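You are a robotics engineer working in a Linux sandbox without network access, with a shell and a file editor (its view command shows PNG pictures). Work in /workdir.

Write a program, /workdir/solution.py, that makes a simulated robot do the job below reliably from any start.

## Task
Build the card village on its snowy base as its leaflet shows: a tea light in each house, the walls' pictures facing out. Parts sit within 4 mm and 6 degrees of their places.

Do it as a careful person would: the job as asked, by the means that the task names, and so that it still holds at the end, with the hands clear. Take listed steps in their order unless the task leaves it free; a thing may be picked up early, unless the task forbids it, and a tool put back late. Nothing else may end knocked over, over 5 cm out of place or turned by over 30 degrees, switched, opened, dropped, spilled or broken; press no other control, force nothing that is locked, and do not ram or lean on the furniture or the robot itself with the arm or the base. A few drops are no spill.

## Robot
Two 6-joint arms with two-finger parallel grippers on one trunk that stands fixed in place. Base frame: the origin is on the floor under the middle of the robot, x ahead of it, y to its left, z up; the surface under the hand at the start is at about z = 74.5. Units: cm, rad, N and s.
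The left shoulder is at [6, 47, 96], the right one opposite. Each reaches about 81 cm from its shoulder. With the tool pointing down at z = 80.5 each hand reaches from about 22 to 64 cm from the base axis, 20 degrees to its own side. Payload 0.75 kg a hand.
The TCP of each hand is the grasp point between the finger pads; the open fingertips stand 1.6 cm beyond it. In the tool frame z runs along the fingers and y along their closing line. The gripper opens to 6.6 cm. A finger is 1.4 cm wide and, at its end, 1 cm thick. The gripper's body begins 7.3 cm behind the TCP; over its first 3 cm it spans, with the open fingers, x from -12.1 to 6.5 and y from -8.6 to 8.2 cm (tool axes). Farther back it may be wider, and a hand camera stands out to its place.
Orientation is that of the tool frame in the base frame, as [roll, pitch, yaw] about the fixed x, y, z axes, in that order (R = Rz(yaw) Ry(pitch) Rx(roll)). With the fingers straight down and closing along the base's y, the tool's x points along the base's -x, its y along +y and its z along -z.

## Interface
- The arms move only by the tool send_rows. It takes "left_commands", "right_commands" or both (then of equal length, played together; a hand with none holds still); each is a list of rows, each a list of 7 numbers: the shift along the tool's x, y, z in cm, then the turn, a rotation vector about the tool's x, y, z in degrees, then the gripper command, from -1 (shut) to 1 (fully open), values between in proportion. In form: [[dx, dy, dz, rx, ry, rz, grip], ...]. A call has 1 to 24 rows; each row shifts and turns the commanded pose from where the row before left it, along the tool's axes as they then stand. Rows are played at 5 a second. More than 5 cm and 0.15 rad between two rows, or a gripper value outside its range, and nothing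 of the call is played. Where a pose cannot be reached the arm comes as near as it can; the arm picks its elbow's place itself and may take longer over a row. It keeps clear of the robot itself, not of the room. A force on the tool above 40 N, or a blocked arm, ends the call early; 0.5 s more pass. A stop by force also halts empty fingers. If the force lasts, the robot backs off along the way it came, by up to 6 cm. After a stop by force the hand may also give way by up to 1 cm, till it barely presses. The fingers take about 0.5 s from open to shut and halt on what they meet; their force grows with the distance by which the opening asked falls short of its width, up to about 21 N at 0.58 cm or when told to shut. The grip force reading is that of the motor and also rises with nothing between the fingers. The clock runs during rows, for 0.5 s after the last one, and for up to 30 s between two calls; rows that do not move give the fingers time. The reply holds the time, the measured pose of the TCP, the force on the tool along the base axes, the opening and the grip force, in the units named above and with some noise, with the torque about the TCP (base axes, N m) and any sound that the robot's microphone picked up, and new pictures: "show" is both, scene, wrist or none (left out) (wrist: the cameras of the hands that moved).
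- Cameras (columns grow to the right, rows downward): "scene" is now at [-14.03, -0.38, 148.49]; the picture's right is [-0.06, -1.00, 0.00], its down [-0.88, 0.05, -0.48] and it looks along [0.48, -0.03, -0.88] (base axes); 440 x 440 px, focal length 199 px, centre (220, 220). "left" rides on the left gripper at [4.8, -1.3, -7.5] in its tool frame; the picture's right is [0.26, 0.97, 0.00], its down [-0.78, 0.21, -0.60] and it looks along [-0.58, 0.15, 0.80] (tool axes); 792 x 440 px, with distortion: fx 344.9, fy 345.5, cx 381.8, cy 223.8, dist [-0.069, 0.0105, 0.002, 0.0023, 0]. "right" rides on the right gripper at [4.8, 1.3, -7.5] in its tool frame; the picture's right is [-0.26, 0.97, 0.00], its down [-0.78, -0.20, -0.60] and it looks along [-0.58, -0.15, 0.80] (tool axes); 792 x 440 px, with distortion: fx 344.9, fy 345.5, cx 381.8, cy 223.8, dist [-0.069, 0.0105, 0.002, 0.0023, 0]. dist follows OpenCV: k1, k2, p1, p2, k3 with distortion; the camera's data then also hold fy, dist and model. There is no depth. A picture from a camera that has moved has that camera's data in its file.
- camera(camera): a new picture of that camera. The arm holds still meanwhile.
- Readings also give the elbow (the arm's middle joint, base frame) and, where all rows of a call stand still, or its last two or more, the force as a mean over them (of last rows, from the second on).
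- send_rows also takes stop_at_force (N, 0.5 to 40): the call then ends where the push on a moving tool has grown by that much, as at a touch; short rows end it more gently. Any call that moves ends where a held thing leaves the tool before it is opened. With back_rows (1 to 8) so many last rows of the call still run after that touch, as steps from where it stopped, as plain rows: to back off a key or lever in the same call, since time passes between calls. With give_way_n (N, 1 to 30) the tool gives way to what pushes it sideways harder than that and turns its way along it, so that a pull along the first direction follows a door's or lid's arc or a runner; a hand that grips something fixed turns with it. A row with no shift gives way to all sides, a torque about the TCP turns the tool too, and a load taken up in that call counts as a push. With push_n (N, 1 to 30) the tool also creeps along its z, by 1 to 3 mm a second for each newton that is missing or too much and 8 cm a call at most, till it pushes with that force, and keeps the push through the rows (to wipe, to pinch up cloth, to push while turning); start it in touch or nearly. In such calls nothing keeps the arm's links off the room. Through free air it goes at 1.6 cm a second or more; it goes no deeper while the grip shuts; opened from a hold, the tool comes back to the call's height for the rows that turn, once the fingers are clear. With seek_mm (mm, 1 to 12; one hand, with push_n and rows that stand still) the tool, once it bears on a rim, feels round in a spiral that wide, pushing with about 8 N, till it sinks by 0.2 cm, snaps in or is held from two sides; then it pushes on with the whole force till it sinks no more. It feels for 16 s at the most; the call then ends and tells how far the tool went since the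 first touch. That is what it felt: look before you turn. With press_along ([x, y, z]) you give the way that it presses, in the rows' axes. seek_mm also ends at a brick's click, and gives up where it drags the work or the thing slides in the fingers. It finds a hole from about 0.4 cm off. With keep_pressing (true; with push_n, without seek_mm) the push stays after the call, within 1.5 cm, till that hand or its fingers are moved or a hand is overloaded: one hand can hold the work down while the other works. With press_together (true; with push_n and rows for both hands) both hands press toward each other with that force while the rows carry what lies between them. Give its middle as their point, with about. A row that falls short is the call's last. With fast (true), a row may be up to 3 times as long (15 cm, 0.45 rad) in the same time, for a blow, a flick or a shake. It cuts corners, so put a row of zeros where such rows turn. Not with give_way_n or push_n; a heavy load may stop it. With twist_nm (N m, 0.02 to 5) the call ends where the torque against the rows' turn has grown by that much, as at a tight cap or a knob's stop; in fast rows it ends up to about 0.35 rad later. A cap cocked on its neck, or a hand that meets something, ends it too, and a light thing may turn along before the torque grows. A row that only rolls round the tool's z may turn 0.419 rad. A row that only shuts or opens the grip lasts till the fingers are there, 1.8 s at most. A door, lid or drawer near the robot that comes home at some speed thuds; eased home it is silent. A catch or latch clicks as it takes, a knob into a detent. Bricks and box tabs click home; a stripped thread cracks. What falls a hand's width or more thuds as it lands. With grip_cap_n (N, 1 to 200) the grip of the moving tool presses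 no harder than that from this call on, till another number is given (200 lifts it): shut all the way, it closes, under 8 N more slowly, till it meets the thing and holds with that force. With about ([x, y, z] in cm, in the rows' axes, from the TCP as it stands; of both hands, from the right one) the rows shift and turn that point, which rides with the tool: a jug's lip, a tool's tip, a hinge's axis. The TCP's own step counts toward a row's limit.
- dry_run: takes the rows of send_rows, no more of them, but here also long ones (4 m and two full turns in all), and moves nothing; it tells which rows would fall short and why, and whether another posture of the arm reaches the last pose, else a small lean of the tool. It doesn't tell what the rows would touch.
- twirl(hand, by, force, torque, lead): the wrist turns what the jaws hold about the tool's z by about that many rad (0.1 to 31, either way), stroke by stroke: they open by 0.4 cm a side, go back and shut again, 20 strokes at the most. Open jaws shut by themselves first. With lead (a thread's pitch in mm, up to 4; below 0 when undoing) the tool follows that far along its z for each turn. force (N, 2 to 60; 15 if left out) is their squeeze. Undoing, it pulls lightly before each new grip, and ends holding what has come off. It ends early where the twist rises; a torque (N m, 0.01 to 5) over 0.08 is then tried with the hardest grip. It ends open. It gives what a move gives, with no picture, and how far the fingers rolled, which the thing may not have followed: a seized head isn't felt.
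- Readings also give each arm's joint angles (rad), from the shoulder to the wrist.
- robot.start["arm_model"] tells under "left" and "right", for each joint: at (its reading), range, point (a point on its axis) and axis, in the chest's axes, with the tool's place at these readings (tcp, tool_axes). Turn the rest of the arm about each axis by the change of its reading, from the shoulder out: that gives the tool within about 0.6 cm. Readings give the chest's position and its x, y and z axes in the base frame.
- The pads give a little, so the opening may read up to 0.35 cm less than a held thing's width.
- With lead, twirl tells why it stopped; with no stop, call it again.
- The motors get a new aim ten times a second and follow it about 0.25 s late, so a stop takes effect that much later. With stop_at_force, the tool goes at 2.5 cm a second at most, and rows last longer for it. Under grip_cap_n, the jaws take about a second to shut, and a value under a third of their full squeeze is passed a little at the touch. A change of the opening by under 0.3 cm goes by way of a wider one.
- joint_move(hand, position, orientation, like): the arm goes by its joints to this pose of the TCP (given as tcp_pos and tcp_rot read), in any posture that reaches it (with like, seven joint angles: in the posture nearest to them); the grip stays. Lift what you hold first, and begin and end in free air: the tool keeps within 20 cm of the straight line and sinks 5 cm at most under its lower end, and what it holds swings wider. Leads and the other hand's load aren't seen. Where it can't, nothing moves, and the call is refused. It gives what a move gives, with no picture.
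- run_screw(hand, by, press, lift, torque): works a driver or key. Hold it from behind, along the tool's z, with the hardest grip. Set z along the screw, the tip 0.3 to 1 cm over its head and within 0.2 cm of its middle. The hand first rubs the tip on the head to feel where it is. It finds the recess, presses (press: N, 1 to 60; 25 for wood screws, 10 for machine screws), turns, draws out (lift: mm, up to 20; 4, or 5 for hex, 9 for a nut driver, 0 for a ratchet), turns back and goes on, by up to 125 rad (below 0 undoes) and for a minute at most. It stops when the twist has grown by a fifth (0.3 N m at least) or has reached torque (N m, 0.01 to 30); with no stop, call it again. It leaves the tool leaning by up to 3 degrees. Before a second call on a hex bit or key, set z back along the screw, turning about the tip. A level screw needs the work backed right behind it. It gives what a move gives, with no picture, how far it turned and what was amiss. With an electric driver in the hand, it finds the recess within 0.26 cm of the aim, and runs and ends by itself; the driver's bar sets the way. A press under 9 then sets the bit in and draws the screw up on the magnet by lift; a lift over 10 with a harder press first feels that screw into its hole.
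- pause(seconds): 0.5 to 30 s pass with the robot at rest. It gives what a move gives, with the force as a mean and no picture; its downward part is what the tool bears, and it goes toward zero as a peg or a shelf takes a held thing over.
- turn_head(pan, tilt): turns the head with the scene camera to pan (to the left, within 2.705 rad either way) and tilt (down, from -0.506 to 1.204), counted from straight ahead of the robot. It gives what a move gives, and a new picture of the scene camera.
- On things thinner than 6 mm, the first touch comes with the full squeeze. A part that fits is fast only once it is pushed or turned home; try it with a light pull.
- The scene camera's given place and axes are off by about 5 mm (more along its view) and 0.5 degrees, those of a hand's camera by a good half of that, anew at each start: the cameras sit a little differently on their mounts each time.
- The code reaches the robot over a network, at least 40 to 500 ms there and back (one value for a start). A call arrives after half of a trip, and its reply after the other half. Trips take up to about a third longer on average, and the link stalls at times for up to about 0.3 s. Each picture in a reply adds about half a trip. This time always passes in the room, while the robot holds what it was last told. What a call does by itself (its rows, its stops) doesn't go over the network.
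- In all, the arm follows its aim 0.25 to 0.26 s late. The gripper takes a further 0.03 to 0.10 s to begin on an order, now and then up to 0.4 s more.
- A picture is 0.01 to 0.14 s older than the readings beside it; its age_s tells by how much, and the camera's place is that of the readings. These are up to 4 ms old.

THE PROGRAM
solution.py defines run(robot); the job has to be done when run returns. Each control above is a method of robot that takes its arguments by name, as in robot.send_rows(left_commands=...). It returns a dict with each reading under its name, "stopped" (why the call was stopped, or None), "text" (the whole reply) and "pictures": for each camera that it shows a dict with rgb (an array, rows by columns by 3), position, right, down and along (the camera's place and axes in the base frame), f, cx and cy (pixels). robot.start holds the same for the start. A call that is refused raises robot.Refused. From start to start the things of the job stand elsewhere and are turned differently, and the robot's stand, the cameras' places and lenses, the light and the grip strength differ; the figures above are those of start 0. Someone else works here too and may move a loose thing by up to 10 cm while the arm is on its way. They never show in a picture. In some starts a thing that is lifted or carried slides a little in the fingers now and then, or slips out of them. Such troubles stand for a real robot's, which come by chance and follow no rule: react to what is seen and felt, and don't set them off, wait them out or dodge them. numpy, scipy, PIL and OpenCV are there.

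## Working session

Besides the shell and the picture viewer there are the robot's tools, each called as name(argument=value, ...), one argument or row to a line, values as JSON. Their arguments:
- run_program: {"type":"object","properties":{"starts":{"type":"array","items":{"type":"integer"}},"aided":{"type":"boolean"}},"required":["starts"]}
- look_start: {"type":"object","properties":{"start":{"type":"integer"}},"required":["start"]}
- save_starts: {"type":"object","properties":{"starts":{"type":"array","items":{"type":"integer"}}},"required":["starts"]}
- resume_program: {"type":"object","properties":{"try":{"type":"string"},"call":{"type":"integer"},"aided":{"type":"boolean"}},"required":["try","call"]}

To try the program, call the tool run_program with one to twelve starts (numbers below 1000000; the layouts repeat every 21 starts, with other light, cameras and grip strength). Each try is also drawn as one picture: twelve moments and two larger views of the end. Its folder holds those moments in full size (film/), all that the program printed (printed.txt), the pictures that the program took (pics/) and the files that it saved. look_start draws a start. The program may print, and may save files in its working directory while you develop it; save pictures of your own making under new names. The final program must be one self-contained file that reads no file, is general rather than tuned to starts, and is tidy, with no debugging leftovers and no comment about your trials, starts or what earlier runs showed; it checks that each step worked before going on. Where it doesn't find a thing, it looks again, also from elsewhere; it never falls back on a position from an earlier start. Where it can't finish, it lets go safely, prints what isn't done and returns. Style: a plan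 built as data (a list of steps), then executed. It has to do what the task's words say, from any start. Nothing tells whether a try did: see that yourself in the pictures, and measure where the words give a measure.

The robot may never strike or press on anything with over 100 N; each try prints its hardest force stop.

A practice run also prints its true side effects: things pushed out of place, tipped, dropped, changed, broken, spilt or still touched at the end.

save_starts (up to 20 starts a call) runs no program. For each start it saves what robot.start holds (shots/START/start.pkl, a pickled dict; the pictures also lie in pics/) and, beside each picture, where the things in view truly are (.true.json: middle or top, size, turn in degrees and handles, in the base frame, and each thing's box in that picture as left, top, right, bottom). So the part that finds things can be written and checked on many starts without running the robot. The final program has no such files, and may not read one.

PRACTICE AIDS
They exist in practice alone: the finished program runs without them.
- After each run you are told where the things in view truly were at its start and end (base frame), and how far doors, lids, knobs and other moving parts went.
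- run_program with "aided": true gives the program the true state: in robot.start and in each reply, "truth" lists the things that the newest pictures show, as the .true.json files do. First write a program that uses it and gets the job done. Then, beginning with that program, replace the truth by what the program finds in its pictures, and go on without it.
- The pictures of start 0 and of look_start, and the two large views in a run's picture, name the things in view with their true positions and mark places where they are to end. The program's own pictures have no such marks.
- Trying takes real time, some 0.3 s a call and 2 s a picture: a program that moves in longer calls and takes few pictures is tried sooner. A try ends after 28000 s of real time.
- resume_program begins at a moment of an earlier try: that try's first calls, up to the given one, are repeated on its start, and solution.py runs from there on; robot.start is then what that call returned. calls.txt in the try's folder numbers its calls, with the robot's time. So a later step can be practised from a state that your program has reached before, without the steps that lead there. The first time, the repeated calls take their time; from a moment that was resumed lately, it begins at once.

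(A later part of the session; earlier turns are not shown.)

```bash
cd /workdir && cat src/c_vision.py
```

```text
# ---------------------------------------------------------------- fitting shapes to pictures

def tint(rgb):
    """Hue and saturation of colours, whatever their brightness."""
    logs = np.log(np.maximum(rgb, 0) + 12.0)
    return logs[..., ::2] - logs[..., 1:2]


def likeness(seen, wanted, breadth=0.2):
    """How well seen colours fit wanted ones, from 0 to 1."""
    want = tint(wanted)
    width = breadth * (1 + np.linalg.norm(want, axis=-1))
    hue = ((tint(seen) - want) ** 2).sum(-1) / width ** 2
    level = np.log((seen.max(-1) + 5) / (wanted.max(-1) + 5))
    return np.exp(-0.5 * (hue + (np.maximum(abs(level + 0.2) - 0.5, 0) / 0.25) ** 2))


class Body:
    """Anything whose pose is estimated: a thing on the table or a hand."""

    def __init__(self, name, pose, shape=None):
        self.name, self.pose, self.shape = name, pose, shape or Shape()


class Tie:
    """The belief that a body stands at anchor.pose @ offset (or at offset), give or take sigma (cm, degrees)."""

    def __init__(self, body, offset, sigma, anchor=None):
        self.body, self.offset, self.anchor = body, offset, anchor
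        self.sigma = spread(*sigma)


class View:
    """A picture, taken by a camera that rides on a body."""

    def __init__(self, picture, body, mounting, balance=1.0, arms=()):
        self.rgb, self.body, self.mounting, self.balance, self.arms = picture["rgb"], body, mounting, balance, list(arms)
        self.focal = np.array([picture["f"], picture.get("fy", picture["f"])])
        self.centre = np.array([picture["cx"], picture["cy"]])
        self.distortion = picture.get("dist", np.zeros(5))
        self.size = np.array(self.rgb.shape[1::-1])

    def image(self):
        return cv2.GaussianBlur((self.rgb * self.balance).astype(np.float32), (0, 0), 0.7)

    @property
    def pose(self):
        return self.body.pose @ self.mounting

    def pixels(self, points):
        """Where points of the room lie in the picture; far outside it if they are out of sight."""
        local = apply(inverse(self.pose), points)
        depth = np.maximum(local[..., 2], 0.5)
        x, y = np.clip(local[..., 0] / depth, -1.8, 1.8), np.clip(local[..., 1] / depth, -1.8, 1.8)
        k1, k2, p1, p2, _ = self.distortion
        r2 = x * x + y * y
        scale = 1 + r2 * (k1 + k2 * r2)
        bent = np.stack([x * scale + 2 * p1 * x * y + p2 * (r2 + 2 * x * x),
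                         y * scale + 2 * p2 * x * y + p1 * (r2 + 2 * y * y)], -1)
        return np.where(local[..., 2:] > 0.5, bent * self.focal + self.centre, -1e3)

    def shows(self, pixels, border=3):
        return ((pixels > border) & (pixels < self.size - 1 - border)).all(-1)

    def colours(self, pixels):
        grid = pixels.reshape(-1, pixels.shape[-2], 2).astype(np.float32)
        parts = [cv2.remap(self.image, grid[i:i + 30000], None, cv2.INTER_LINEAR, borderMode=cv2.BORDER_REPLICATE)
                 for i in range(0, len(grid), 30000)]
        return np.vstack(parts).reshape(*pixels.shape[:-1], 3)

    def hidden(self, points, triangles, slack=0.35):
        """Which points lie behind any of the triangles."""
        if not len(triangles) or not len(points):
            return np.zeros(len(points), bool)
        eye = self.pose[:3, 3]
        rays, corners = points - eye, triangles - eye
        volume = np.linalg.det(corners)
        walls = np.cross(corners, np.roll(corners, -1, 1)) * np.sign(volume)[:, None, None]
        sides = (rays @ walls.reshape(-1, 3).T).reshape(len(rays), -1, 3)
        reach = 1 - slack / np.linalg.norm(rays, axis=1)
        return ((sides.min(2) > 0) & (sides.sum(2) * reach[:, None] > abs(volume))).any(1)


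class Edges:
    """The edges of some bodies that a view should show, and where the picture has them."""

    def __init__(self, view, bodies, blockers):
        self.view, self.bodies = view, bodies
        eye = view.pose[:3, 3]
        meshes = {b: apply(b.pose, b.shape.triangles) for b in blockers + view.arms}
        rows, owners = [np.zeros((0, 15))], [np.zeros(0, int)]
        for index, body in enumerate(bodies):
            edges = body.shape.edges
            points = apply(body.pose, edges[:, :3])
            facing = (unit(eye - points) * (edges[:, 6:9] @ body.pose[:3, :3].T)).sum(1) > 0.04
            keep = np.flatnonzero(facing & view.shows(view.pixels(points)))
            others = [mesh for b, mesh in meshes.items() if b is not body or b.shape.hides_itself]
            keep = keep[~view.hidden(points[keep], np.vstack([np.zeros((0, 3, 3))] + others))]
            rows.append(edges[keep])
            owners.append(np.full(len(keep), index))
        self.rows, self.owner = np.vstack(rows), np.concatenate(owners)
        points, tangents, normals = self.placed(0), self.placed(3), self.placed(6)
        self.start = view.pixels(points)
        along = unit(view.pixels(points + 0.01 * tangents) - self.start)
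        self.inward = along[:, ::-1] * (1, -1)

    def placed(self, column):
        """Points (column 0) or directions of the edges in the room."""
        poses = np.array([b.pose for b in self.bodies])[self.owner]
        turned = np.einsum("nij,nj->ni", poses[:, :3, :3], self.rows[:, column:column + 3])
        return turned + poses[:, :3, 3] if column == 0 else turned

    def scores(self, reach):
        """For each edge, how much each place across it, up to reach pixels off, looks like that edge."""
        offsets = np.arange(-reach - 3, reach + 3.1, 0.5)
        seen = self.view.colours(self.start[:, None] + offsets[:, None] * self.inward[:, None])
        inside, outside = self.rows[:, None, 9:12], self.rows[:, None, 12:15]
        change = seen[:, 7:-5] - seen[:, 5:-7]
        strength = np.linalg.norm(change, axis=-1)
        like = likeness(seen, inside)
        within, beyond = like[:, 10:-2], like[:, 2:-10]
        agree = np.maximum((unit(change) * unit(np.nan_to_num(inside - outside))).sum(-1), 0)
        differ = np.maximum(1 - beyond / np.maximum(within, 0.05), 0.1)
        known = np.isfinite(outside[..., 0])
        trust = within * np.where(known, agree ** 2, differ)
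        return offsets[6:-6], strength * np.where(known, agree, 1), trust

    def match(self, reach):
        """Finds each edge within reach pixels: sets its offset and the weight of the find."""
        offsets, strength, trust = self.scores(reach + 0.5)
        before, here, after = strength[:, :-2], strength[:, 1:-1], strength[:, 2:]
        quality = ((here >= before) & (here > after)) * trust[:, 1:-1] * here ** 2 / (here ** 2 + 64)
        best = (quality * np.sqrt(here) * np.exp(-(offsets[1:-1] / reach) ** 2)).argmax(1)
        at = np.arange(len(best)), best
        bow = np.minimum(before[at] - 2 * here[at] + after[at], -1e-6)
        self.found = offsets[1:-1][best] + 0.25 * np.clip((before[at] - after[at]) / bow, -1, 1)
        self.weight = np.where(quality[at] > 0.1, quality[at], 0)

    def errors(self):
        """Each edge's distance from its find in pixels, and how that changes as its point moves in the room."""
        points = self.placed(0)
        pixels = self.view.pixels(points)
        slopes = np.stack([((self.view.pixels(points + 0.01 * axis) - pixels) * self.inward).sum(1) / 0.01
                           for axis in (X, Y, Z)], 1)
        return ((pixels - self.start) * self.inward).sum(1) - self.found, slopes, points


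def leverage(pose, points, slopes):
    """Carries slopes at points over to a twist of the pose that the points ride on."""
    R = pose[:3, :3]
    return np.c_[slopes @ R, np.cross(points - pose[:3, 3], slopes) @ R]


def solve(sets, ties, scale):
    """One robust least-squares step for all tied bodies; returns the covariance of each."""
    free = list(dict.fromkeys(tie.body for tie in ties))
    slot = {body: slice(6 * i, 6 * i + 6) for i, body in enumerate(free)}
    rows, errors = [], []
    for tie in ties:
        J = np.zeros((6, 6 * len(free)))
        J[:, slot[tie.body]] = np.eye(6)
        if tie.anchor in slot:
            J[:, slot[tie.anchor]] = -adjoint(inverse(tie.offset))
        expected = tie.offset if tie.anchor is None else tie.anchor.pose @ tie.offset
        rows.append(J / tie.sigma[:, None])
        errors.append(between(expected, tie.body.pose) / tie.sigma)
    for edges in sets:
        error, slopes, points = edges.errors()
        J = np.zeros((len(error), 6 * len(free)))
        if edges.view.body in slot:
            J[:, slot[edges.view.body]] -= leverage(edges.view.body.pose, points, slopes)
        for index, body in enumerate(edges.bodies):
            if body in slot:
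                own = edges.owner == index
                J[own, slot[body]] += leverage(body.pose, points[own], slopes[own])
        weight = np.sqrt(edges.weight) / (1 + (error / scale) ** 2) / max(scale, 0.8)
        rows.append(J * weight[:, None])
        errors.append(error * weight)
    J, error = np.vstack(rows), np.concatenate(errors)
    covariance = np.linalg.inv(J.T @ J)
    change = -covariance @ (J.T @ error)
    for body in free:
        body.pose = body.pose @ step(change[slot[body]])
    return {body: covariance[slot[body], slot[body]] for body in free}


def fit(views, bodies, blockers, ties, reaches):
    """Moves the tied bodies till the shapes match the pictures, searching ever more narrowly."""
    for reach in reaches:
        sets = [edges for edges in (Edges(view, bodies, blockers) for view in views) if len(edges.rows)]
        for edges in sets:
            edges.match(reach)
        for scale in (reach / 1.5, reach / 2.5, reach / 3):
            covariance = solve(sets, ties, scale)
    return sets, covariance


def support(sets, body):
    """How many of a body's edges the pictures confirm, and how many they should show."""
    good = total = 0
    for edges in sets:
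        own = edges.owner == (edges.bodies.index(body) if body in edges.bodies else -1)
        good += (own & (edges.weight > 0) & (abs(edges.errors()[0]) < 1.0)).sum()
        total += own.sum()
    return good, total


def slide(view, bodies, blockers, reach):
    """The shift of the picture, up to reach pixels, that best lays the shapes' colours on it."""
    edges = Edges(view, bodies, blockers)
    if not len(edges.rows):
        return np.zeros(2)
    every = slice(None, None, max(1, len(edges.rows) // 250))
    start, inward, inside = edges.start[every], edges.inward[every], edges.rows[every, 9:12]
    best = np.zeros(2)
    for span, pitch in ((reach, 4), (4, 1)):
        grid = best + np.array(list(itertools.product(np.arange(-span, span + 1, pitch), repeat=2)))
        within, beyond = (likeness(view.colours(start + grid[:, None] + d * inward), inside) for d in (pitch + 1, -pitch - 1))
        score = (within * (1 - beyond)).sum(1) * (1 - 0.2 * (grid ** 2).sum(1) / reach ** 2)
        best = grid[score.argmax()]
    return best
```

```bash
cd /workdir && cat src/e_arm.py src/f_bench.py
```

```text
# ---------------------------------------------------------------- one arm

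class Trouble(Exception):
    """A step did not go as it should."""


class NoWay(Trouble):
    """A hand cannot get somewhere."""


def read_pose(reply, side):
    T = shift(*reply[side + "_tcp_pos"])
    T[:3, :3] = Rotation.from_euler("xyz", reply[side + "_tcp_rot"]).as_matrix()
    return T


class Arm:
    """An arm with soft joints, whose readings are corrected by what its camera sees."""

    # Likely sizes of the errors: joint zeros, the shoulder's place, the camera's seat.
    DOUBT = np.r_[np.array([1.2, 1, 1.5, 3, 3, 3]) * DEG, 1.2, 1.2, 0.4, spread(0.35, 0.35)]

    def __init__(self, robot, side):
        self.robot, self.side = robot, side
        self.errors, self.sightings, self.trim = np.zeros(15), [], np.eye(4)
        self.lead = np.array([[5, -4, -7, 3, 2, 4], [-6, -32, -20, -4, -8, -7]]) / 1000    # aim less reading, each way
        self.hand, self.forearm = Body(side + " hand", np.eye(4)), Body(side + " forearm", np.eye(4), forearm_shape())
        self.grip, self.held, self.hold = OPEN, None, None
        self.read(robot.start)
        self.aim = self.q

    def read(self, reply):
        self.reply = reply
        self.q = joints_for(self.side, read_pose(reply, self.side))
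        if np.isnan(self.q).any():
            self.q = np.delete(reply[self.side + "_joint angles"], 2)
        self.opening = reply[self.side + "_gripper_width"]
        self.refresh()

    def refresh(self):
        self.hand.pose, self.forearm.pose = self.tool(self.q), self.frames(self.q)[3]
        self.hand.shape = hand_shape(self.side, round(self.opening, 1))
        if self.held:
            self.held.pose = self.hand.pose @ self.hold

    def frames(self, q):
        return self.trim @ shift(*self.errors[6:9]) @ np.array(chain(self.side, q + self.errors[:6]))

    def tool(self, q):
        return self.frames(q)[-1]

    @property
    def mounting(self):
        return mount(self.side) @ step(self.errors[9:])

    def postures(self, poses):
        """The readings that put the tool at poses, and how far (rad) each stays from the end of the arm's range."""
        q = joints_for(self.side, inverse(self.trim @ shift(*self.errors[6:9])) @ poses) - self.errors[:6]
        ends = 6 * (np.ptp(LIMITS, axis=1) / 2 - abs(q - LIMITS.mean(1))).min(-1)
        return q, np.nan_to_num(np.minimum.reduce([q[..., 2] - UPPER_BEND, q[..., 4], ends]))

    def posture(self, pose, spare=0.3):
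        q, ease = self.postures(pose)
        return q if ease > spare else None

    def calibrate(self):
        """Finds the errors that best explain where the camera was seen to be at each reading."""
        def misfit(e):
            rows = [between(shift(*e[6:9]) @ forward(self.side, q + e[:6]) @ mount(self.side) @ step(e[9:]), view.pose)
                    / spread(0.06, 0.12) for q, view in self.sightings]
            return np.concatenate(rows + [e / self.DOUBT])
        self.errors = least_squares(misfit, self.errors, loss="soft_l1", f_scale=2, x_scale=self.DOUBT, ftol=1e-4).x
        self.refresh()

    def anchor(self):
        """Makes the commanded pose a known one."""
        position, orientation = (list(self.reply[f"{self.side}_tcp_{name}"]) for name in ("pos", "rot"))
        self.aim = self.q
        self.read(self.robot.joint_move(hand=self.side, position=position, orientation=orientation))

    def row(self, twist):
        return [*map(float, twist / spread(1, 1)), float(np.clip(2 * self.grip / OPEN - 1, -1, 1))]

    def play(self, aims, **options):
        """Sends the joints through these aims."""
        rows, last = [], self.aim
        for aim in aims:
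            distance, angle = apart(forward(self.side, last), forward(self.side, aim))
            stops = [forward(self.side, q) for q in np.linspace(last, aim, 2 + int(max(distance / 4.5, angle / 7.5)))]
            rows += [self.row(twist) for twist in map(between, stops, stops[1:])]
            last = aim
        for first in range(0, len(rows), 24):
            reply = self.robot.send_rows(**{self.side + "_commands": rows[first:first + 24]}, **options)
            self.read(reply)
            if reply["stopped"] or "out of reach" in reply["text"]:
                self.anchor()
                raise Trouble(f"the {self.side} arm was stopped: {reply['stopped'] or 'out of reach'}")
        self.aim = last

    def jaws(self, opening):
        self.grip = opening
        self.play([self.aim] * 3)

    def follow(self, path):
        """Goes through these readings, aiming past them by as much as the joints trail."""
        path = np.array(path)
        ways = np.tanh(np.diff(path, axis=0, prepend=[self.q]) / 0.001)
        lead, aims = np.clip(self.aim - self.q, self.lead[1], self.lead[0]), []
        for q, way in zip(path, ways):
            lead = lead + abs(way) * (np.where(way > 0, *self.lead) - lead)
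            aims.append(q + lead)
        self.play(aims)

    def line(self, pose, pace=0.5):
        """Moves the tool straight to a pose, by about pace cm a row."""
        distance, angle = apart(self.hand.pose, pose)
        count = int(max(distance, angle / 5) / pace) + 1
        path = [self.posture(blend(self.hand.pose, pose, (i + 1) / count), 0.1) for i in range(count)]
        if any(q is None for q in path) or abs(np.diff([self.q] + path, axis=0)).max() > 0.5:
            raise NoWay(f"the {self.side} arm cannot go straight there")
        self.follow(path)

    def settle(self, goal, offset, tolerance, tries=20):
        """Nudges the joints till a frame at an offset from the tool is at its goal, within a tolerance along its axes."""
        tolerance, grain = spread(*tolerance), np.array([3, 3, 3, 0.6, 0.6, 1.2]) * DEG
        for _ in range(tries):
            error = between(self.hand.pose @ offset, goal) / tolerance
            if abs(error).max() < 1:
                return True
            J = adjoint(inverse(offset)) @ jacobian(self.side, self.q + self.errors[:6]) / tolerance[:, None]
            change = np.linalg.solve(J.T @ J + np.diag(grain ** -2.0), J.T @ error)
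            way = np.sign(change) * (abs(change) * np.linalg.norm(J, axis=0) > 0.4)
            further = np.maximum(way * (self.aim - self.q), way * np.where(way > 0, *self.lead))
            before = self.q
            self.play([np.where(way, self.q + change + way * further, self.aim)])
            for row, sign in enumerate((1, -1)):
                moved = (way == sign) & (sign * (self.q - before) > 0.001)
                self.lead[row, moved] += 0.3 * np.clip(self.aim - self.q - self.lead[row], -0.01, 0.01)[moved]
        return False


# ---------------------------------------------------------------- the bench: seeing and moving among the things

LEDGE = 18.8, 84.0      # front edge and top of the robot's own platform
ROBOT = np.vstack([box(LEDGE[:1], range(-60, 61), LEDGE[1:])]
                  + [shoulder(side) + box(range(-9, 10, 3), range(-9, 10, 3), range(-12, 7, 3)) for side in SIGN])


def headroom(points, floor):
    """How far points stay from a floor and from the robot's platform."""
    return min(points[:, 2].min() - floor, (points[:, ::2] - LEDGE).max(1).min())


class Bench:
    """Keeps track of the things on the table and moves the hands among them."""

    def __init__(self, robot):
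        self.robot = robot
        self.arms = [Arm(robot, side) for side in SIGN]
        self.lenses = dict(robot.start["pictures"])
        self.balance = dict.fromkeys(self.lenses, np.ones(3))
        self.dice = np.random.default_rng(0)
        self.base = self.rack = None
        self.floor = TABLE + 12       # till the things are found, the hands stay above them all
        self.parts, self.clutter = [], np.zeros((0, 3))

    def other(self, arm):
        return self.arms[1 - self.arms.index(arm)]

    def holder(self, part):
        return next((arm for arm in self.arms if arm.held is part), None)

    @property
    def things(self):
        return [thing for thing in (self.base, self.rack) if thing] + self.parts

    # ---- room to move

    def obstacles(self, *ignored):
        ignored += tuple(arm.held for arm in self.arms)
        return np.vstack([ROBOT, self.clutter] + [apply(b.pose, b.shape.dots) for b in self.things if b not in ignored])

    def gauge(self, arm, ghosts=()):
        """A function that tells how much room an arm has in a posture, with its load."""
        other = self.other(arm)
        points = self.obstacles()
        neighbour = np.vstack([apply(b.pose, b.shape.dots) for b in (other.hand, other.forearm, other.held, *ghosts) if b])

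        def room(q):
            frames = arm.frames(q)
            moving = [(arm.hand.shape, frames[-1]), (arm.forearm.shape, frames[3])]
            if arm.held:
                moving.append((arm.held.shape, frames[-1] @ arm.hold))
            corners = np.vstack([apply(pose, shape.corners) for shape, pose in moving])
            gaps = [min(shape.gap(pose, points), shape.gap(pose, neighbour) - 1.5) for shape, pose in moving]
            return min(*gaps, headroom(corners, self.floor))
        return room

    def detours(self, arm, goal):
        """Lists of postures to pass on the way: none at first, then ever wider ones."""
        yield []
        ends = arm.hand.pose, arm.tool(goal)
        for attempt in range(400):
            vias = []
            for end, q in zip(ends, (arm.q, goal)):
                size = min(6 + attempt / 4, 25)
                home = unit((shoulder(arm.side) - end[:3, 3]) * (1, 1, 0))
                move = size * (self.dice.uniform(0.2, 1) * Z + self.dice.uniform(0, 0.8) * home + self.dice.normal(0, 0.15, 3))
                via = arm.posture(shift(*move) @ end)
                if via is not None and abs(via - q).max() < 2:
                    vias.append(via)
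            if vias:
                yield vias

    def travel(self, arm, goal):
        """Takes an arm to a posture by a way that is clear."""
        arm.trim = np.eye(4)
        arm.refresh()
        room = self.gauge(arm)
        ends = [(arm.tool(q), min(room(q), 2.2)) for q in (arm.q, goal)]

        def clear(q):
            pose = arm.tool(q)
            wanted = min(gap - 0.3 + 0.2 * np.dot(apart(pose, end), (1, 0.1)) for end, gap in ends)
            return room(q) > min(wanted, 2.2)

        for vias in self.detours(arm, goal):
            path = []
            for a, b in zip([arm.q] + vias, vias + [goal]):
                count = int(abs(b - a) @ (50, 50, 45, 15, 25, 10) / 2.5) + 1
                path += list(np.linspace(a, b, count + 1)[1:])
            if all(map(clear, path[3::6] + path)):
                ease = np.linspace(0, np.pi, int(len(path) * 0.8) + 4)[1:]
                stops = np.array([arm.q] + path)
                arm.follow(np.array([np.interp((1 - np.cos(ease)) / 2 * len(path), range(len(stops)), column)
                                     for column in stops.T]).T)
                return
        raise NoWay(f"no clear way for the {arm.side} hand")

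    def park(self, arm):
        goal = arm.posture(shift(27, 33 * SIGN[arm.side], 104) @ turn(Z, -25 * SIGN[arm.side]) @ DOWN)
        if abs(goal - arm.q).max() > 0.15:
            self.travel(arm, goal)

    # ---- seeing

    def imagine(self, arm, q):
        """The view that an arm's camera has in a posture."""
        hand = Body(arm.hand.name, arm.tool(q), arm.hand.shape)
        others = [Body(b.name, b.pose, b.shape) for b in (self.other(arm).hand, self.other(arm).forearm)]
        return View(self.lenses[arm.side], hand, arm.mounting, self.balance[arm.side], [hand] + others)

    def shoot(self, *arms):
        """New pictures from hands that stand still."""
        reply = self.robot.send_rows(show="wrist", **{arm.side + "_commands": [arm.row(np.zeros(6))] for arm in arms})
        self.lenses.update(reply["pictures"])
        for arm in self.arms:
            arm.read(reply)
        return [self.imagine(arm, arm.q) for arm in arms]

    def viewpoints(self, arm, target, distances, elevations, count, ghosts=()):
        """Postures, well clear of everything, from which an arm's camera looks at a point."""
        room, found = self.gauge(arm, ghosts), []
        for _ in range(count * 60):
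            heading, roll = self.dice.uniform(0, 360, 2)
            look = turn(Z, heading) @ turn(Y, 90 + self.dice.uniform(*elevations)) @ turn(Z, roll)
            camera = shift(*target) @ look @ shift(z=-self.dice.uniform(*distances)) @ turn(X, -16)
            q = arm.posture(camera @ inverse(arm.mounting), 0.45)
            if q is not None and abs(q[3]) < 1.7 and abs(q[5]) < 2.6 and room(q) > 2.4:
                found.append(q)
                if len(found) == count:
                    break
        return found

    def whiten(self, view, name):
        """Sets a camera's colour balance by the snow on the base."""
        spots = self.base.shape.patches
        points = apply(self.base.pose, spots[(spots[:, 6:9] == WHITE).all(1), :3])
        pixels = view.pixels(points)
        seen = view.shows(pixels) & ~view.hidden(points, np.vstack([apply(b.pose, b.shape.triangles) for b in view.arms + self.parts]))
        if seen.sum() >= 5:
            self.balance[name] = view.balance * WHITE / np.percentile(view.colours(pixels[seen][None])[0], 65, axis=0)

    def calibrate(self, arm, wanted=6):
        """Looks at the base from several sides, to learn where the arm truly is at its readings."""
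        known = np.diag(Arm.DOUBT ** -2.0)
        for _ in range(2 * wanted):
            if len(arm.sightings) >= wanted:
                return
            first = not arm.sightings
            places = self.viewpoints(arm, self.base.pose[:3, 3] + (2, 3 * SIGN[arm.side], 0),
                                     (30, 36) if first else (22, 34), (55, 85) if first else (35, 85), 40)
            gains = []
            for q in places:
                J = np.c_[jacobian(arm.side, q), np.r_[arm.tool(q)[:3, :3].T, np.zeros((3, 3))], adjoint(arm.mounting)]
                gains.append(J.T @ (J / spread(0.06, 0.12)[:, None] ** 2))
            best = int(np.argmax([np.linalg.slogdet(known + gain)[1] for gain in gains]))
            self.travel(arm, places[best])
            view, = self.shoot(arm)
            guess = view.body.pose
            across, down = slide(view, self.things, self.parts, 64 if len(arm.sightings) < 2 else 24) / view.focal
            view.body.pose = view.pose @ spin([down, -across, 0]) @ inverse(view.mounting)
            ties = [Tie(view.body, guess, (1.5, 6))] + [self.tie(thing, 0.5) for thing in self.things if thing is not self.base]
            sets, _ = fit([view], self.things, self.parts, ties, (16, 10, 6, 4, 2.5, 1.5))
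            good, total = support(sets, self.base)
            self.note("calibrate", arm.side, good, total, apart(guess, view.body.pose), sets=sets)
            if good > max(150, 0.5 * total):
                self.whiten(view, arm.side)
                known = known + gains[best]
                arm.sightings.append((arm.q, view))
                arm.calibrate()
        raise Trouble(f"the {arm.side} camera does not find the base")

    def tie(self, thing, doubt):
        """What is known of where a thing stands before a picture is taken."""
        place = getattr(thing, "place", None)
        if place and place.board:
            return Tie(thing, place.offset, (0.08, 0.03, 0.05, 1.5, 0.3, 0.3), place.board)
        level = TABLE if place else TABLE + BOARD
        return Tie(thing, shift(*thing.pose[:2, 3], level) @ turn(Z, yaw(thing.pose)),
                   (doubt, doubt, 0.02, 0.05, 0.05, doubt * (12 if place else 3)))

    def note(self, *words, sets=None):
        pass

    def look(self, *arms, loose=(), reaches=(8, 5, 3, 1.5)):
        """Takes pictures and corrects the hands, their loads and the things by them."""
        views = self.shoot(*arms)
        hands = {arm: view.body for arm, view in zip(arms, views)}
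        ties = [Tie(hand, hand.pose, (0.12, 0.2)) for hand in hands.values()]
        for thing in self.things:
            arm = self.holder(thing)
            if arm:
                ties.append(Tie(thing, arm.hold if arm in hands else thing.pose, (0.3, 0.1, 0.3, 1.5, 3, 1.5), hands.get(arm)))
            else:
                ties.append(self.tie(thing, 0.15))
            if thing in loose:
                ties[-1].sigma = np.maximum(ties[-1].sigma, spread(0.4, 3))
        sets, _ = fit(views, self.things, self.parts, ties, reaches)
        for arm, hand in hands.items():
            arm.trim = hand.pose @ inverse(arm.hand.pose) @ arm.trim
        for arm in self.arms:
            if arm.held:
                arm.hold = inverse(arm.tool(arm.q)) @ arm.held.pose
            arm.refresh()
        for part in self.parts:
            if part.place and not part.place.board:
                part.place = on_table(part.pose)
        return sets

    def watch(self, arm, part, pose, ghosts=()):
        """Takes an arm to where its camera sees a part at a pose well, past the ghosts of the other hand."""
        places = self.viewpoints(arm, apply(pose, part.shape.corners.mean(0) * 0.6), (17, 27), (15, 65), 40, ghosts)
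        edges = part.shape.edges[::3]
        points, normals = apply(pose, edges[:, :3]), edges[:, 6:9] @ pose[:3, :3].T
        marks = np.vstack([apply(b.pose, b.shape.edges[::16, :3]) for b in self.things if b is not part])
        marks = marks[np.linalg.norm(marks - pose[:3, 3], axis=1) < 16]
        triangles = np.vstack([apply(b.pose, b.shape.triangles) for b in self.parts + list(ghosts[:1]) if b is not part])

        def worth(q):
            view = self.imagine(arm, q)
            blockers = np.vstack([triangles] + [apply(b.pose, b.shape.triangles) for b in view.arms[:1 if ghosts else 3]])
            seen, known = (view.shows(view.pixels(p), 15) & ~view.hidden(p, blockers) for p in (points, marks))
            rays = view.pose[:3, 3] - points
            facing = np.clip((unit(rays) * normals).sum(1), 0, 0.6)
            return (seen * facing / np.linalg.norm(rays, axis=1)).sum() * min(known.sum() + 5, 30) / (1 + 0.05 * abs(q - arm.q).sum())
        for q in sorted(places, key=worth, reverse=True)[:3]:
            with contextlib.suppress(NoWay):
                return self.travel(arm, q)
        raise Trouble(f"the {arm.side} hand has no place to watch from")
```

```bash
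cd /workdir && cat src/g_route.py src/h_build.py
```

```text
# ---------------------------------------------------------------- grips, places and routes

Grip = collections.namedtuple("Grip", "pose width price")       # the tool in a part's frame
Visit = collections.namedtuple("Visit", "price place way")      # how a hand serves a place
Leg = collections.namedtuple("Leg", "arm grip pick put")
Move = collections.namedtuple("Move", "job part price")
SPARE = 1.3         # how much wider than a part the fingers open
BACK = 5.0          # how far a hand stands back before it takes a part


@functools.lru_cache(None)
def grips(kind, colour):
    """The ways to hold a part, with the tool tilted about the line that the fingers close along."""
    found, eaves = [], EAVES.get(colour, 0)
    for tilt in range(-70, 71, 5):
        sine, tool = np.sin(tilt * DEG), turn(Y, -tilt)
        if kind == "light":
            choices = [(shift(0.5 * sine, 0, 0.6 + 0.7 * abs(sine)) @ tool @ shift(z=1.6), 3.8, 0),
                       (shift(0.4 * sine, 0, 1.95 + 0.7 * abs(sine)) @ tool @ shift(z=1.6), 0.9, 1.2)]
        elif kind == "roof":
            choices = [(turn(Z, side) @ shift(0.4 * sine, 0, tips + 0.3 * abs(sine)) @ tool @ shift(z=1.6), 1.7, 0)
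                       for side, tips in ((0, 4.45), (90, 4.2))]
        else:
            spots = {"window": [(x, eaves - 0.4) for x in (-1.6, -0.8, 0, 1.5)], "short": [(0, 4.6)], "tall": [(0, 7.9)]}
            choices = [(shift(-np.sign(tilt) * x, 0, z) @ tool @ shift(z=back) @ turn(Z, flip), CARD, 0.1 * abs(x) + 0.5 * back)
                       for x, z in spots.get(kind, [(0, eaves + 1.5), (1.5, eaves + 0.6)])
                       for back in (0, 0.7) for flip in ((0, 180) if colour else (0,))]
        found += [Grip(pose @ DOWN, width, price + (tilt / 70) ** 2) for pose, width, price in choices]
    return found


class Part(Body):
    """A piece of the village. Unless a hand holds it, it stands at a place."""

    def __init__(self, kind, colour, place):
        super().__init__(f"{colour} {kind}" if colour else kind, place.pose, part_shape(kind, colour))
        self.kind, self.colour, self.place, self.done = kind, colour, place, False

    @property
    def turns(self):
        """The turns about its upright that leave it looking the same."""
        return range(0, 360, 15 if self.kind == "light" else 360 if self.colour else 180)


class Place:
    """Where a part can stand, on a board or on the table, and the ways there from above."""

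    def __init__(self, board, offset, ways=None, slot=None):
        self.board, self.offset, self.slot = board, offset, slot
        self.ways = ways or [[shift(z=2.6), shift(z=TAB + 0.35)]]

    @property
    def pose(self):
        return self.board.pose @ self.offset if self.board else self.offset

    def turned(self, degrees):
        T = turn(Z, degrees)
        return Place(self.board, self.offset @ T, [[T.T @ stop @ T for stop in way] for way in self.ways], self.slot)


def on_table(pose):
    return Place(None, shift(*pose[:2, 3], TABLE) @ turn(Z, yaw(pose)))


def rack_places(rack):
    """What stands in the rack at first, and where."""
    for y, (first, names) in RACK_ROWS.items():
        for index, name in enumerate(names.split(", ")):
            colour, _, kind = name.rpartition(" ")
            yield kind, colour or None, Place(rack, shift(first + RACK_PITCH * index, y, -TAB * (kind == "tall")), slot=kind)


class Job:
    """One place of the leaflet that is to be filled."""

    def __init__(self, base, kind, house, side=0):
        self.kind, self.house, self.place, self.part = kind, house, village_place(base, kind, house, side), None

    def takes(self, part):
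        return part.kind == self.kind and part.colour in (None, self.house) and not part.done


def village_place(base, kind, house, side=0):
    """Where the leaflet puts a part."""
    plot, lawn, eaves = shift(*PLOTS[house]), shift(*LAWNS[house]), EAVES[house]
    if kind == "light":
        return Place(base, plot, [[shift(z=2.6), shift(z=0.75)]])
    if kind == "roof":
        return Place(base, plot @ shift(z=eaves - 0.49), [[shift(z=4.5), shift(z=0.8)]])
    if kind == "short":
        return Place(base, lawn, slot=kind)
    if kind == "tall":
        return Place(base, lawn @ turn(Z, 90), [[shift(z=7.8), shift(z=6.3)]])
    # A window wall fits closely between the other two, so it goes in slantwise and is squared up inside.
    slantwise = [[shift(z=eaves + 3) @ turn(Z, slant), shift(0, 1.2, 3) @ turn(Z, slant), shift(0, 1.2, 3),
                  shift(z=3), shift(z=TAB + 0.35)] for slant in (-40, 40)]
    return Place(base, plot @ turn(Z, side) @ shift(y=-WALL_OFFSET), slantwise if kind == "window" else None, kind)


class Router(Bench):
    """Works out with which hand and grip each part gets from where it is to where it belongs."""

    def visits(self, part, place, choices, points, only=None):
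        """The best visit to a place for each arm and grip that can make one."""
        poses, best = np.array([grip.pose for grip in choices]), {}
        points = points[np.linalg.norm(points - place.pose[:3, 3] - 12 * Z, axis=1) < 30]
        for arm, spot, way in itertools.product(self.arms, map(place.turned, part.turns), place.ways):
            tools = np.array([spot.pose @ poses, spot.pose @ poses @ shift(z=-BACK)] + [spot.pose @ stop @ poses for stop in way])
            q, ease = arm.postures(tools)
            ease, jump = ease.min(0), np.ptp(np.nan_to_num(q), axis=0).max(-1)
            for index in np.flatnonzero((ease > 0.26) & (jump < 1.6)):
                key, grip = (arm, index), choices[index]
                price = 4 * max(0.6 - ease[index], 0) ** 2
                if (only is not None and key not in only) or (key in best and best[key].price <= price):
                    continue
                gap = 9
                for stop, tool in enumerate(tools[:-1, index]):
                    hand = hand_shape(arm.side, grip.width + SPARE * (stop < 2))
                    gap = min(gap, hand.gap(tool, points), headroom(apply(tool, hand.corners), TABLE - 0.6))
                    if gap < 0.3:
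                        break
                else:
                    price += 1.5 * max(1.3 - gap, 0) ** 2
                    if key not in best or price < best[key].price:
                        best[key] = Visit(price, spot, way)
        return best

    def stations(self, part, points):
        """Free places where a part can be set down, to be taken up anew."""
        if part.kind in ("light", "roof"):
            spots = [on_table(self.base.pose @ shift(x, y) @ turn(Z, slant))
                     for x in (-22, -10, 0, 10, 22) for y in (-12, 0, 12) for slant in ((0, 45) if part.kind == "roof" else (0,))]
            return [spot for spot in spots if spot.pose[0, 3] > LEDGE[0] + 7 and part.shape.gap(spot.pose, points) > 0.9]
        slots = [place for _, _, place in rack_places(self.rack)]
        slots += [village_place(self.base, kind, house, side) for house in PLOTS for kind, side in WALL_SIDES + (("short", 0),)]
        others = self.obstacles(part, self.base, self.rack)
        return [slot.turned(flip) for slot in slots for flip in ((0, 180) if part.colour else (0,))
                if 0 <= TAB_WIDTH[slot.slot] - TAB_WIDTH[part.kind] < 1.3
                and part.shape.gap(slot.pose, others) > (-0.02 if slot.slot == part.kind else 0.35)
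                and all(apart(slot.pose, other.pose)[0] > 1 for other in self.parts if other is not part)]

    def routes(self, part, goal):
        """The price and the legs of the cheapest route with one leg, then with up to two, then three."""
        points, choices = self.obstacles(part), grips(part.kind, part.colour)

        def leg(picks, puts):
            prices = {key: 1 + choices[key[1]].price + picks[key].price + puts[key].price for key in picks if key in puts}
            if not prices:
                return np.inf, []
            key = min(prices, key=prices.get)
            return prices[key], [Leg(key[0], choices[key[1]], picks[key], puts[key])]

        def cheapest(*routes):
            return min(((sum(price for price, _ in legs), [leg for _, one in legs for leg in one]) for legs in routes),
                       key=lambda route: route[0])

        if part.place:
            first = self.visits(part, part.place, choices, points)
        else:
            arm = self.holder(part)
            first = {(arm, len(choices)): Visit(0, None, None)}
            choices = choices + [Grip(inverse(arm.hold), round(arm.opening, 1), 0)]
        last = self.visits(part, goal, choices, points)
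        stations = self.stations(part, points) if first and last else []
        best = leg(first, last)
        yield best
        stops = [self.visits(part, station, choices, points, {*first, *last}) for station in stations]
        starts, ends = [leg(first, stop) for stop in stops], [leg(stop, last) for stop in stops]
        best = cheapest([best], *zip(starts, ends))
        yield best
        stops = [self.visits(part, station, choices, points) for station in stations]
        yield cheapest([best], *((starts[i], leg(stops[i], stops[j]), ends[j])
                                 for i, j in itertools.permutations(range(len(stops)), 2) if starts[i][1] and ends[j][1]))

    def route(self, part, goal):
        """The price and the legs of a good route; the price is infinite if there is none."""
        for count, (price, legs) in enumerate(self.routes(part, goal)):
            if price < count + 2.3:
                break
        return price, legs

    @contextlib.contextmanager
    def supposing(self, part, place):
        """Lets a part stand at a place for a while, in thought."""
        before = part.place, part.pose, part.done
        part.place, part.pose, part.done = place, place.pose, True
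        yield
        part.place, part.pose, part.done = before

    def schedule(self, steps, patience):
        """An order for the leaflet's steps in which each part has a route: a list of moves, or None."""
        if not steps:
            return []
        prices = {(job, part): self.route(part, job.place)[0] for job in steps[0] for part in self.parts if job.takes(part)}

        def with_twin(choice):
            rest = [min(price, 12) for (job, part), price in prices.items()
                    if job.takes(choice[1]) and job is not choice[0] and part is not choice[1]]
            return prices[choice] + 0.9 * sum(rest)
        for job, part in sorted((choice for choice in prices if prices[choice] < np.inf), key=with_twin):
            rest = [other for other in steps[0] if other is not job]
            with self.supposing(part, job.place):
                moves = self.schedule([rest] * bool(rest) + steps[1:], patience)
            if moves is not None:
                return [Move(job, part, prices[job, part])] + moves
            if not rest or next(patience, None) is None:
                break
        return None


# ---------------------------------------------------------------- taking and placing parts

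AIM = {"light": (0.06, 0.06, 0.2, 1.5, 1.5, 6), "roof": (0.15, 0.12, 0.3, 2, 2, 1.5), "tall": (0.12, 0.12, 0.3, 1.2, 1.2, 2)}
AIM_CARD = (0.15, 0.07, 0.2, 1.2, 1.2, 1.0)


def sighted(sets, body):
    good, total = support(sets, body)
    return good >= max(12, 0.4 * total)


class Builder(Router):
    """Takes parts up, sets them down and checks each step in its pictures."""

    def go(self, arm, pose):
        arm.trim = np.eye(4)
        q = arm.posture(pose, 0.15)
        if q is None:
            raise NoWay(f"the {arm.side} hand does not reach there")
        self.travel(arm, q)

    def grasp(self, part, arm, grip, place):
        """Shuts a hand on a part."""
        self.park(self.other(arm))
        part.place, part.pose = place, place.pose
        arm.jaws(grip.width + SPARE)
        self.go(arm, part.pose @ grip.pose @ shift(z=-BACK))
        sets = self.look(arm)
        self.note("before", part.name, support(sets, part), sets=sets)
        if not sighted(sets, part):
            raise Trouble(f"the {part.name} is not where it was")
        arm.line(part.pose @ grip.pose)
        arm.settle(part.pose @ grip.pose, np.eye(4), (0.2, 0.1, 0.2, 0.8, 2, 0.8))
        arm.jaws(0)
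        self.note("shut", arm.opening, between(part.pose @ grip.pose, arm.hand.pose) / spread(1, 1))
        if abs(arm.opening - grip.width + 0.07) > 0.12 + 0.15 * grip.width:
            raise Trouble(f"the fingers missed the {part.name}")

    def take(self, part, leg):
        arm = leg.arm
        self.grasp(part, arm, leg.grip, leg.pick.place)
        arm.held, arm.hold, part.place, part.done = part, inverse(leg.grip.pose), None, False
        arm.line(shift(z=leg.pick.way[0][2, 3]) @ arm.hand.pose)
        sets = self.look(arm)
        self.note("lifted", arm.opening, support(sets, part), between(inverse(leg.grip.pose), arm.hold) / spread(1, 1), sets=sets)

    def let_go(self, arm, width):
        arm.jaws(width + SPARE)
        arm.held = None
        arm.line(arm.hand.pose @ shift(z=-BACK))

    def put(self, part, leg):
        arm, eye, place, way = leg.arm, self.other(leg.arm), leg.put.place, leg.put.way

        def tool(stop):
            return place.pose @ stop @ inverse(arm.hold)

        def check(tag):
            sets = self.look(arm, eye)
            self.note(tag, [support([s], part) for s in sets], between(place.pose, part.pose) / spread(1, 1),
                      "hold", between(inverse(leg.grip.pose), arm.hold) / spread(1, 1), sets=sets)
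            if not sighted(sets, part):
                raise Trouble(f"the {part.name} has slid in the fingers")

        self.park(eye)
        self.go(arm, tool(way[0]))
        stops = [tool(stop) for stop in way[::-1]] + [tool(np.eye(4)), tool(np.eye(4)) @ shift(z=-BACK)]
        self.watch(eye, part, place.pose @ way[-1], [Body("", stop, arm.hand.shape) for stop in stops])
        check("hover")
        if len(way) > 2:
            arm.settle(place.pose @ way[0], arm.hold, (0.15, 0.15, 0.5, 2, 2, 3))
        for stop in way[1:]:
            arm.line(tool(stop))
            self.note("way", between(place.pose @ stop, part.pose) / spread(1, 1), arm.reply[arm.side + "_force"])
        for attempt in range(5):
            check("mouth")
            ok = arm.settle(place.pose @ way[-1], arm.hold, AIM.get(part.kind, AIM_CARD), 10)
            self.note("settled", ok, between(place.pose, part.pose) / spread(1, 1))
            for depth in (0.0, 0.25):
                arm.line(tool(shift(z=-depth)), 0.3)
                self.note("down", between(place.pose, part.pose) / spread(1, 1), arm.reply[arm.side + "_force"])
                if between(place.pose, part.pose)[2] < 0.12:
                    break
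            check("in")
            if between(place.pose, part.pose)[2] < 0.22:
                break
            arm.line(tool(way[-1]))
        else:
            raise Trouble(f"the {part.name} does not go in")
        part.place = place
        self.let_go(arm, leg.grip.width)
        sets = self.look(arm, eye, loose=[part])
        self.note("placed", support(sets, part), between(place.pose, part.pose) / spread(1, 1), sets=sets)

    def tow(self, goal):
        """Draws the rack a little way over the table, by a card near its middle."""
        change = goal @ inverse(self.rack.pose)
        cards = [part for part in self.parts if part.place.board is self.rack]
        for part in sorted(cards, key=lambda card: abs(card.place.offset[0, 3]))[:4]:
            choices = grips(part.kind, part.colour)
            way = [[inverse(part.pose) @ change @ part.pose]]
            visits = self.visits(part, Place(self.rack, part.place.offset, way), choices, self.obstacles(part))
            if visits:
                arm, index = min(visits, key=lambda key: visits[key].price + choices[key[1]].price)
                self.grasp(part, arm, choices[index], part.place)
                start = arm.hand.pose
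                arm.line(change @ start, 0.3)
                moved = arm.hand.pose @ inverse(start) @ part.pose
                self.rack.pose = shift(*moved[:2, 3], TABLE + BOARD) @ turn(Z, yaw(moved)) @ inverse(part.place.offset)
                self.let_go(arm, CARD)
                for card in cards:
                    card.pose = card.place.pose
                sets = self.look(arm, loose=[self.rack], reaches=(16, 8, 5, 3, 1.5))
                self.note("towed", between(goal, self.rack.pose) / spread(1, 1), sets=sets)
                return
        raise Trouble("no hand can draw the rack")

    def deliver(self, part, goal):
        price, legs = self.route(part, goal)
        for leg in legs:
            self.note("LEG", part.name, leg.arm.side, between(DOWN, leg.grip.pose) / spread(1, 1), price)
            self.take(part, leg)
            self.put(part, leg)
        part.done = True
```

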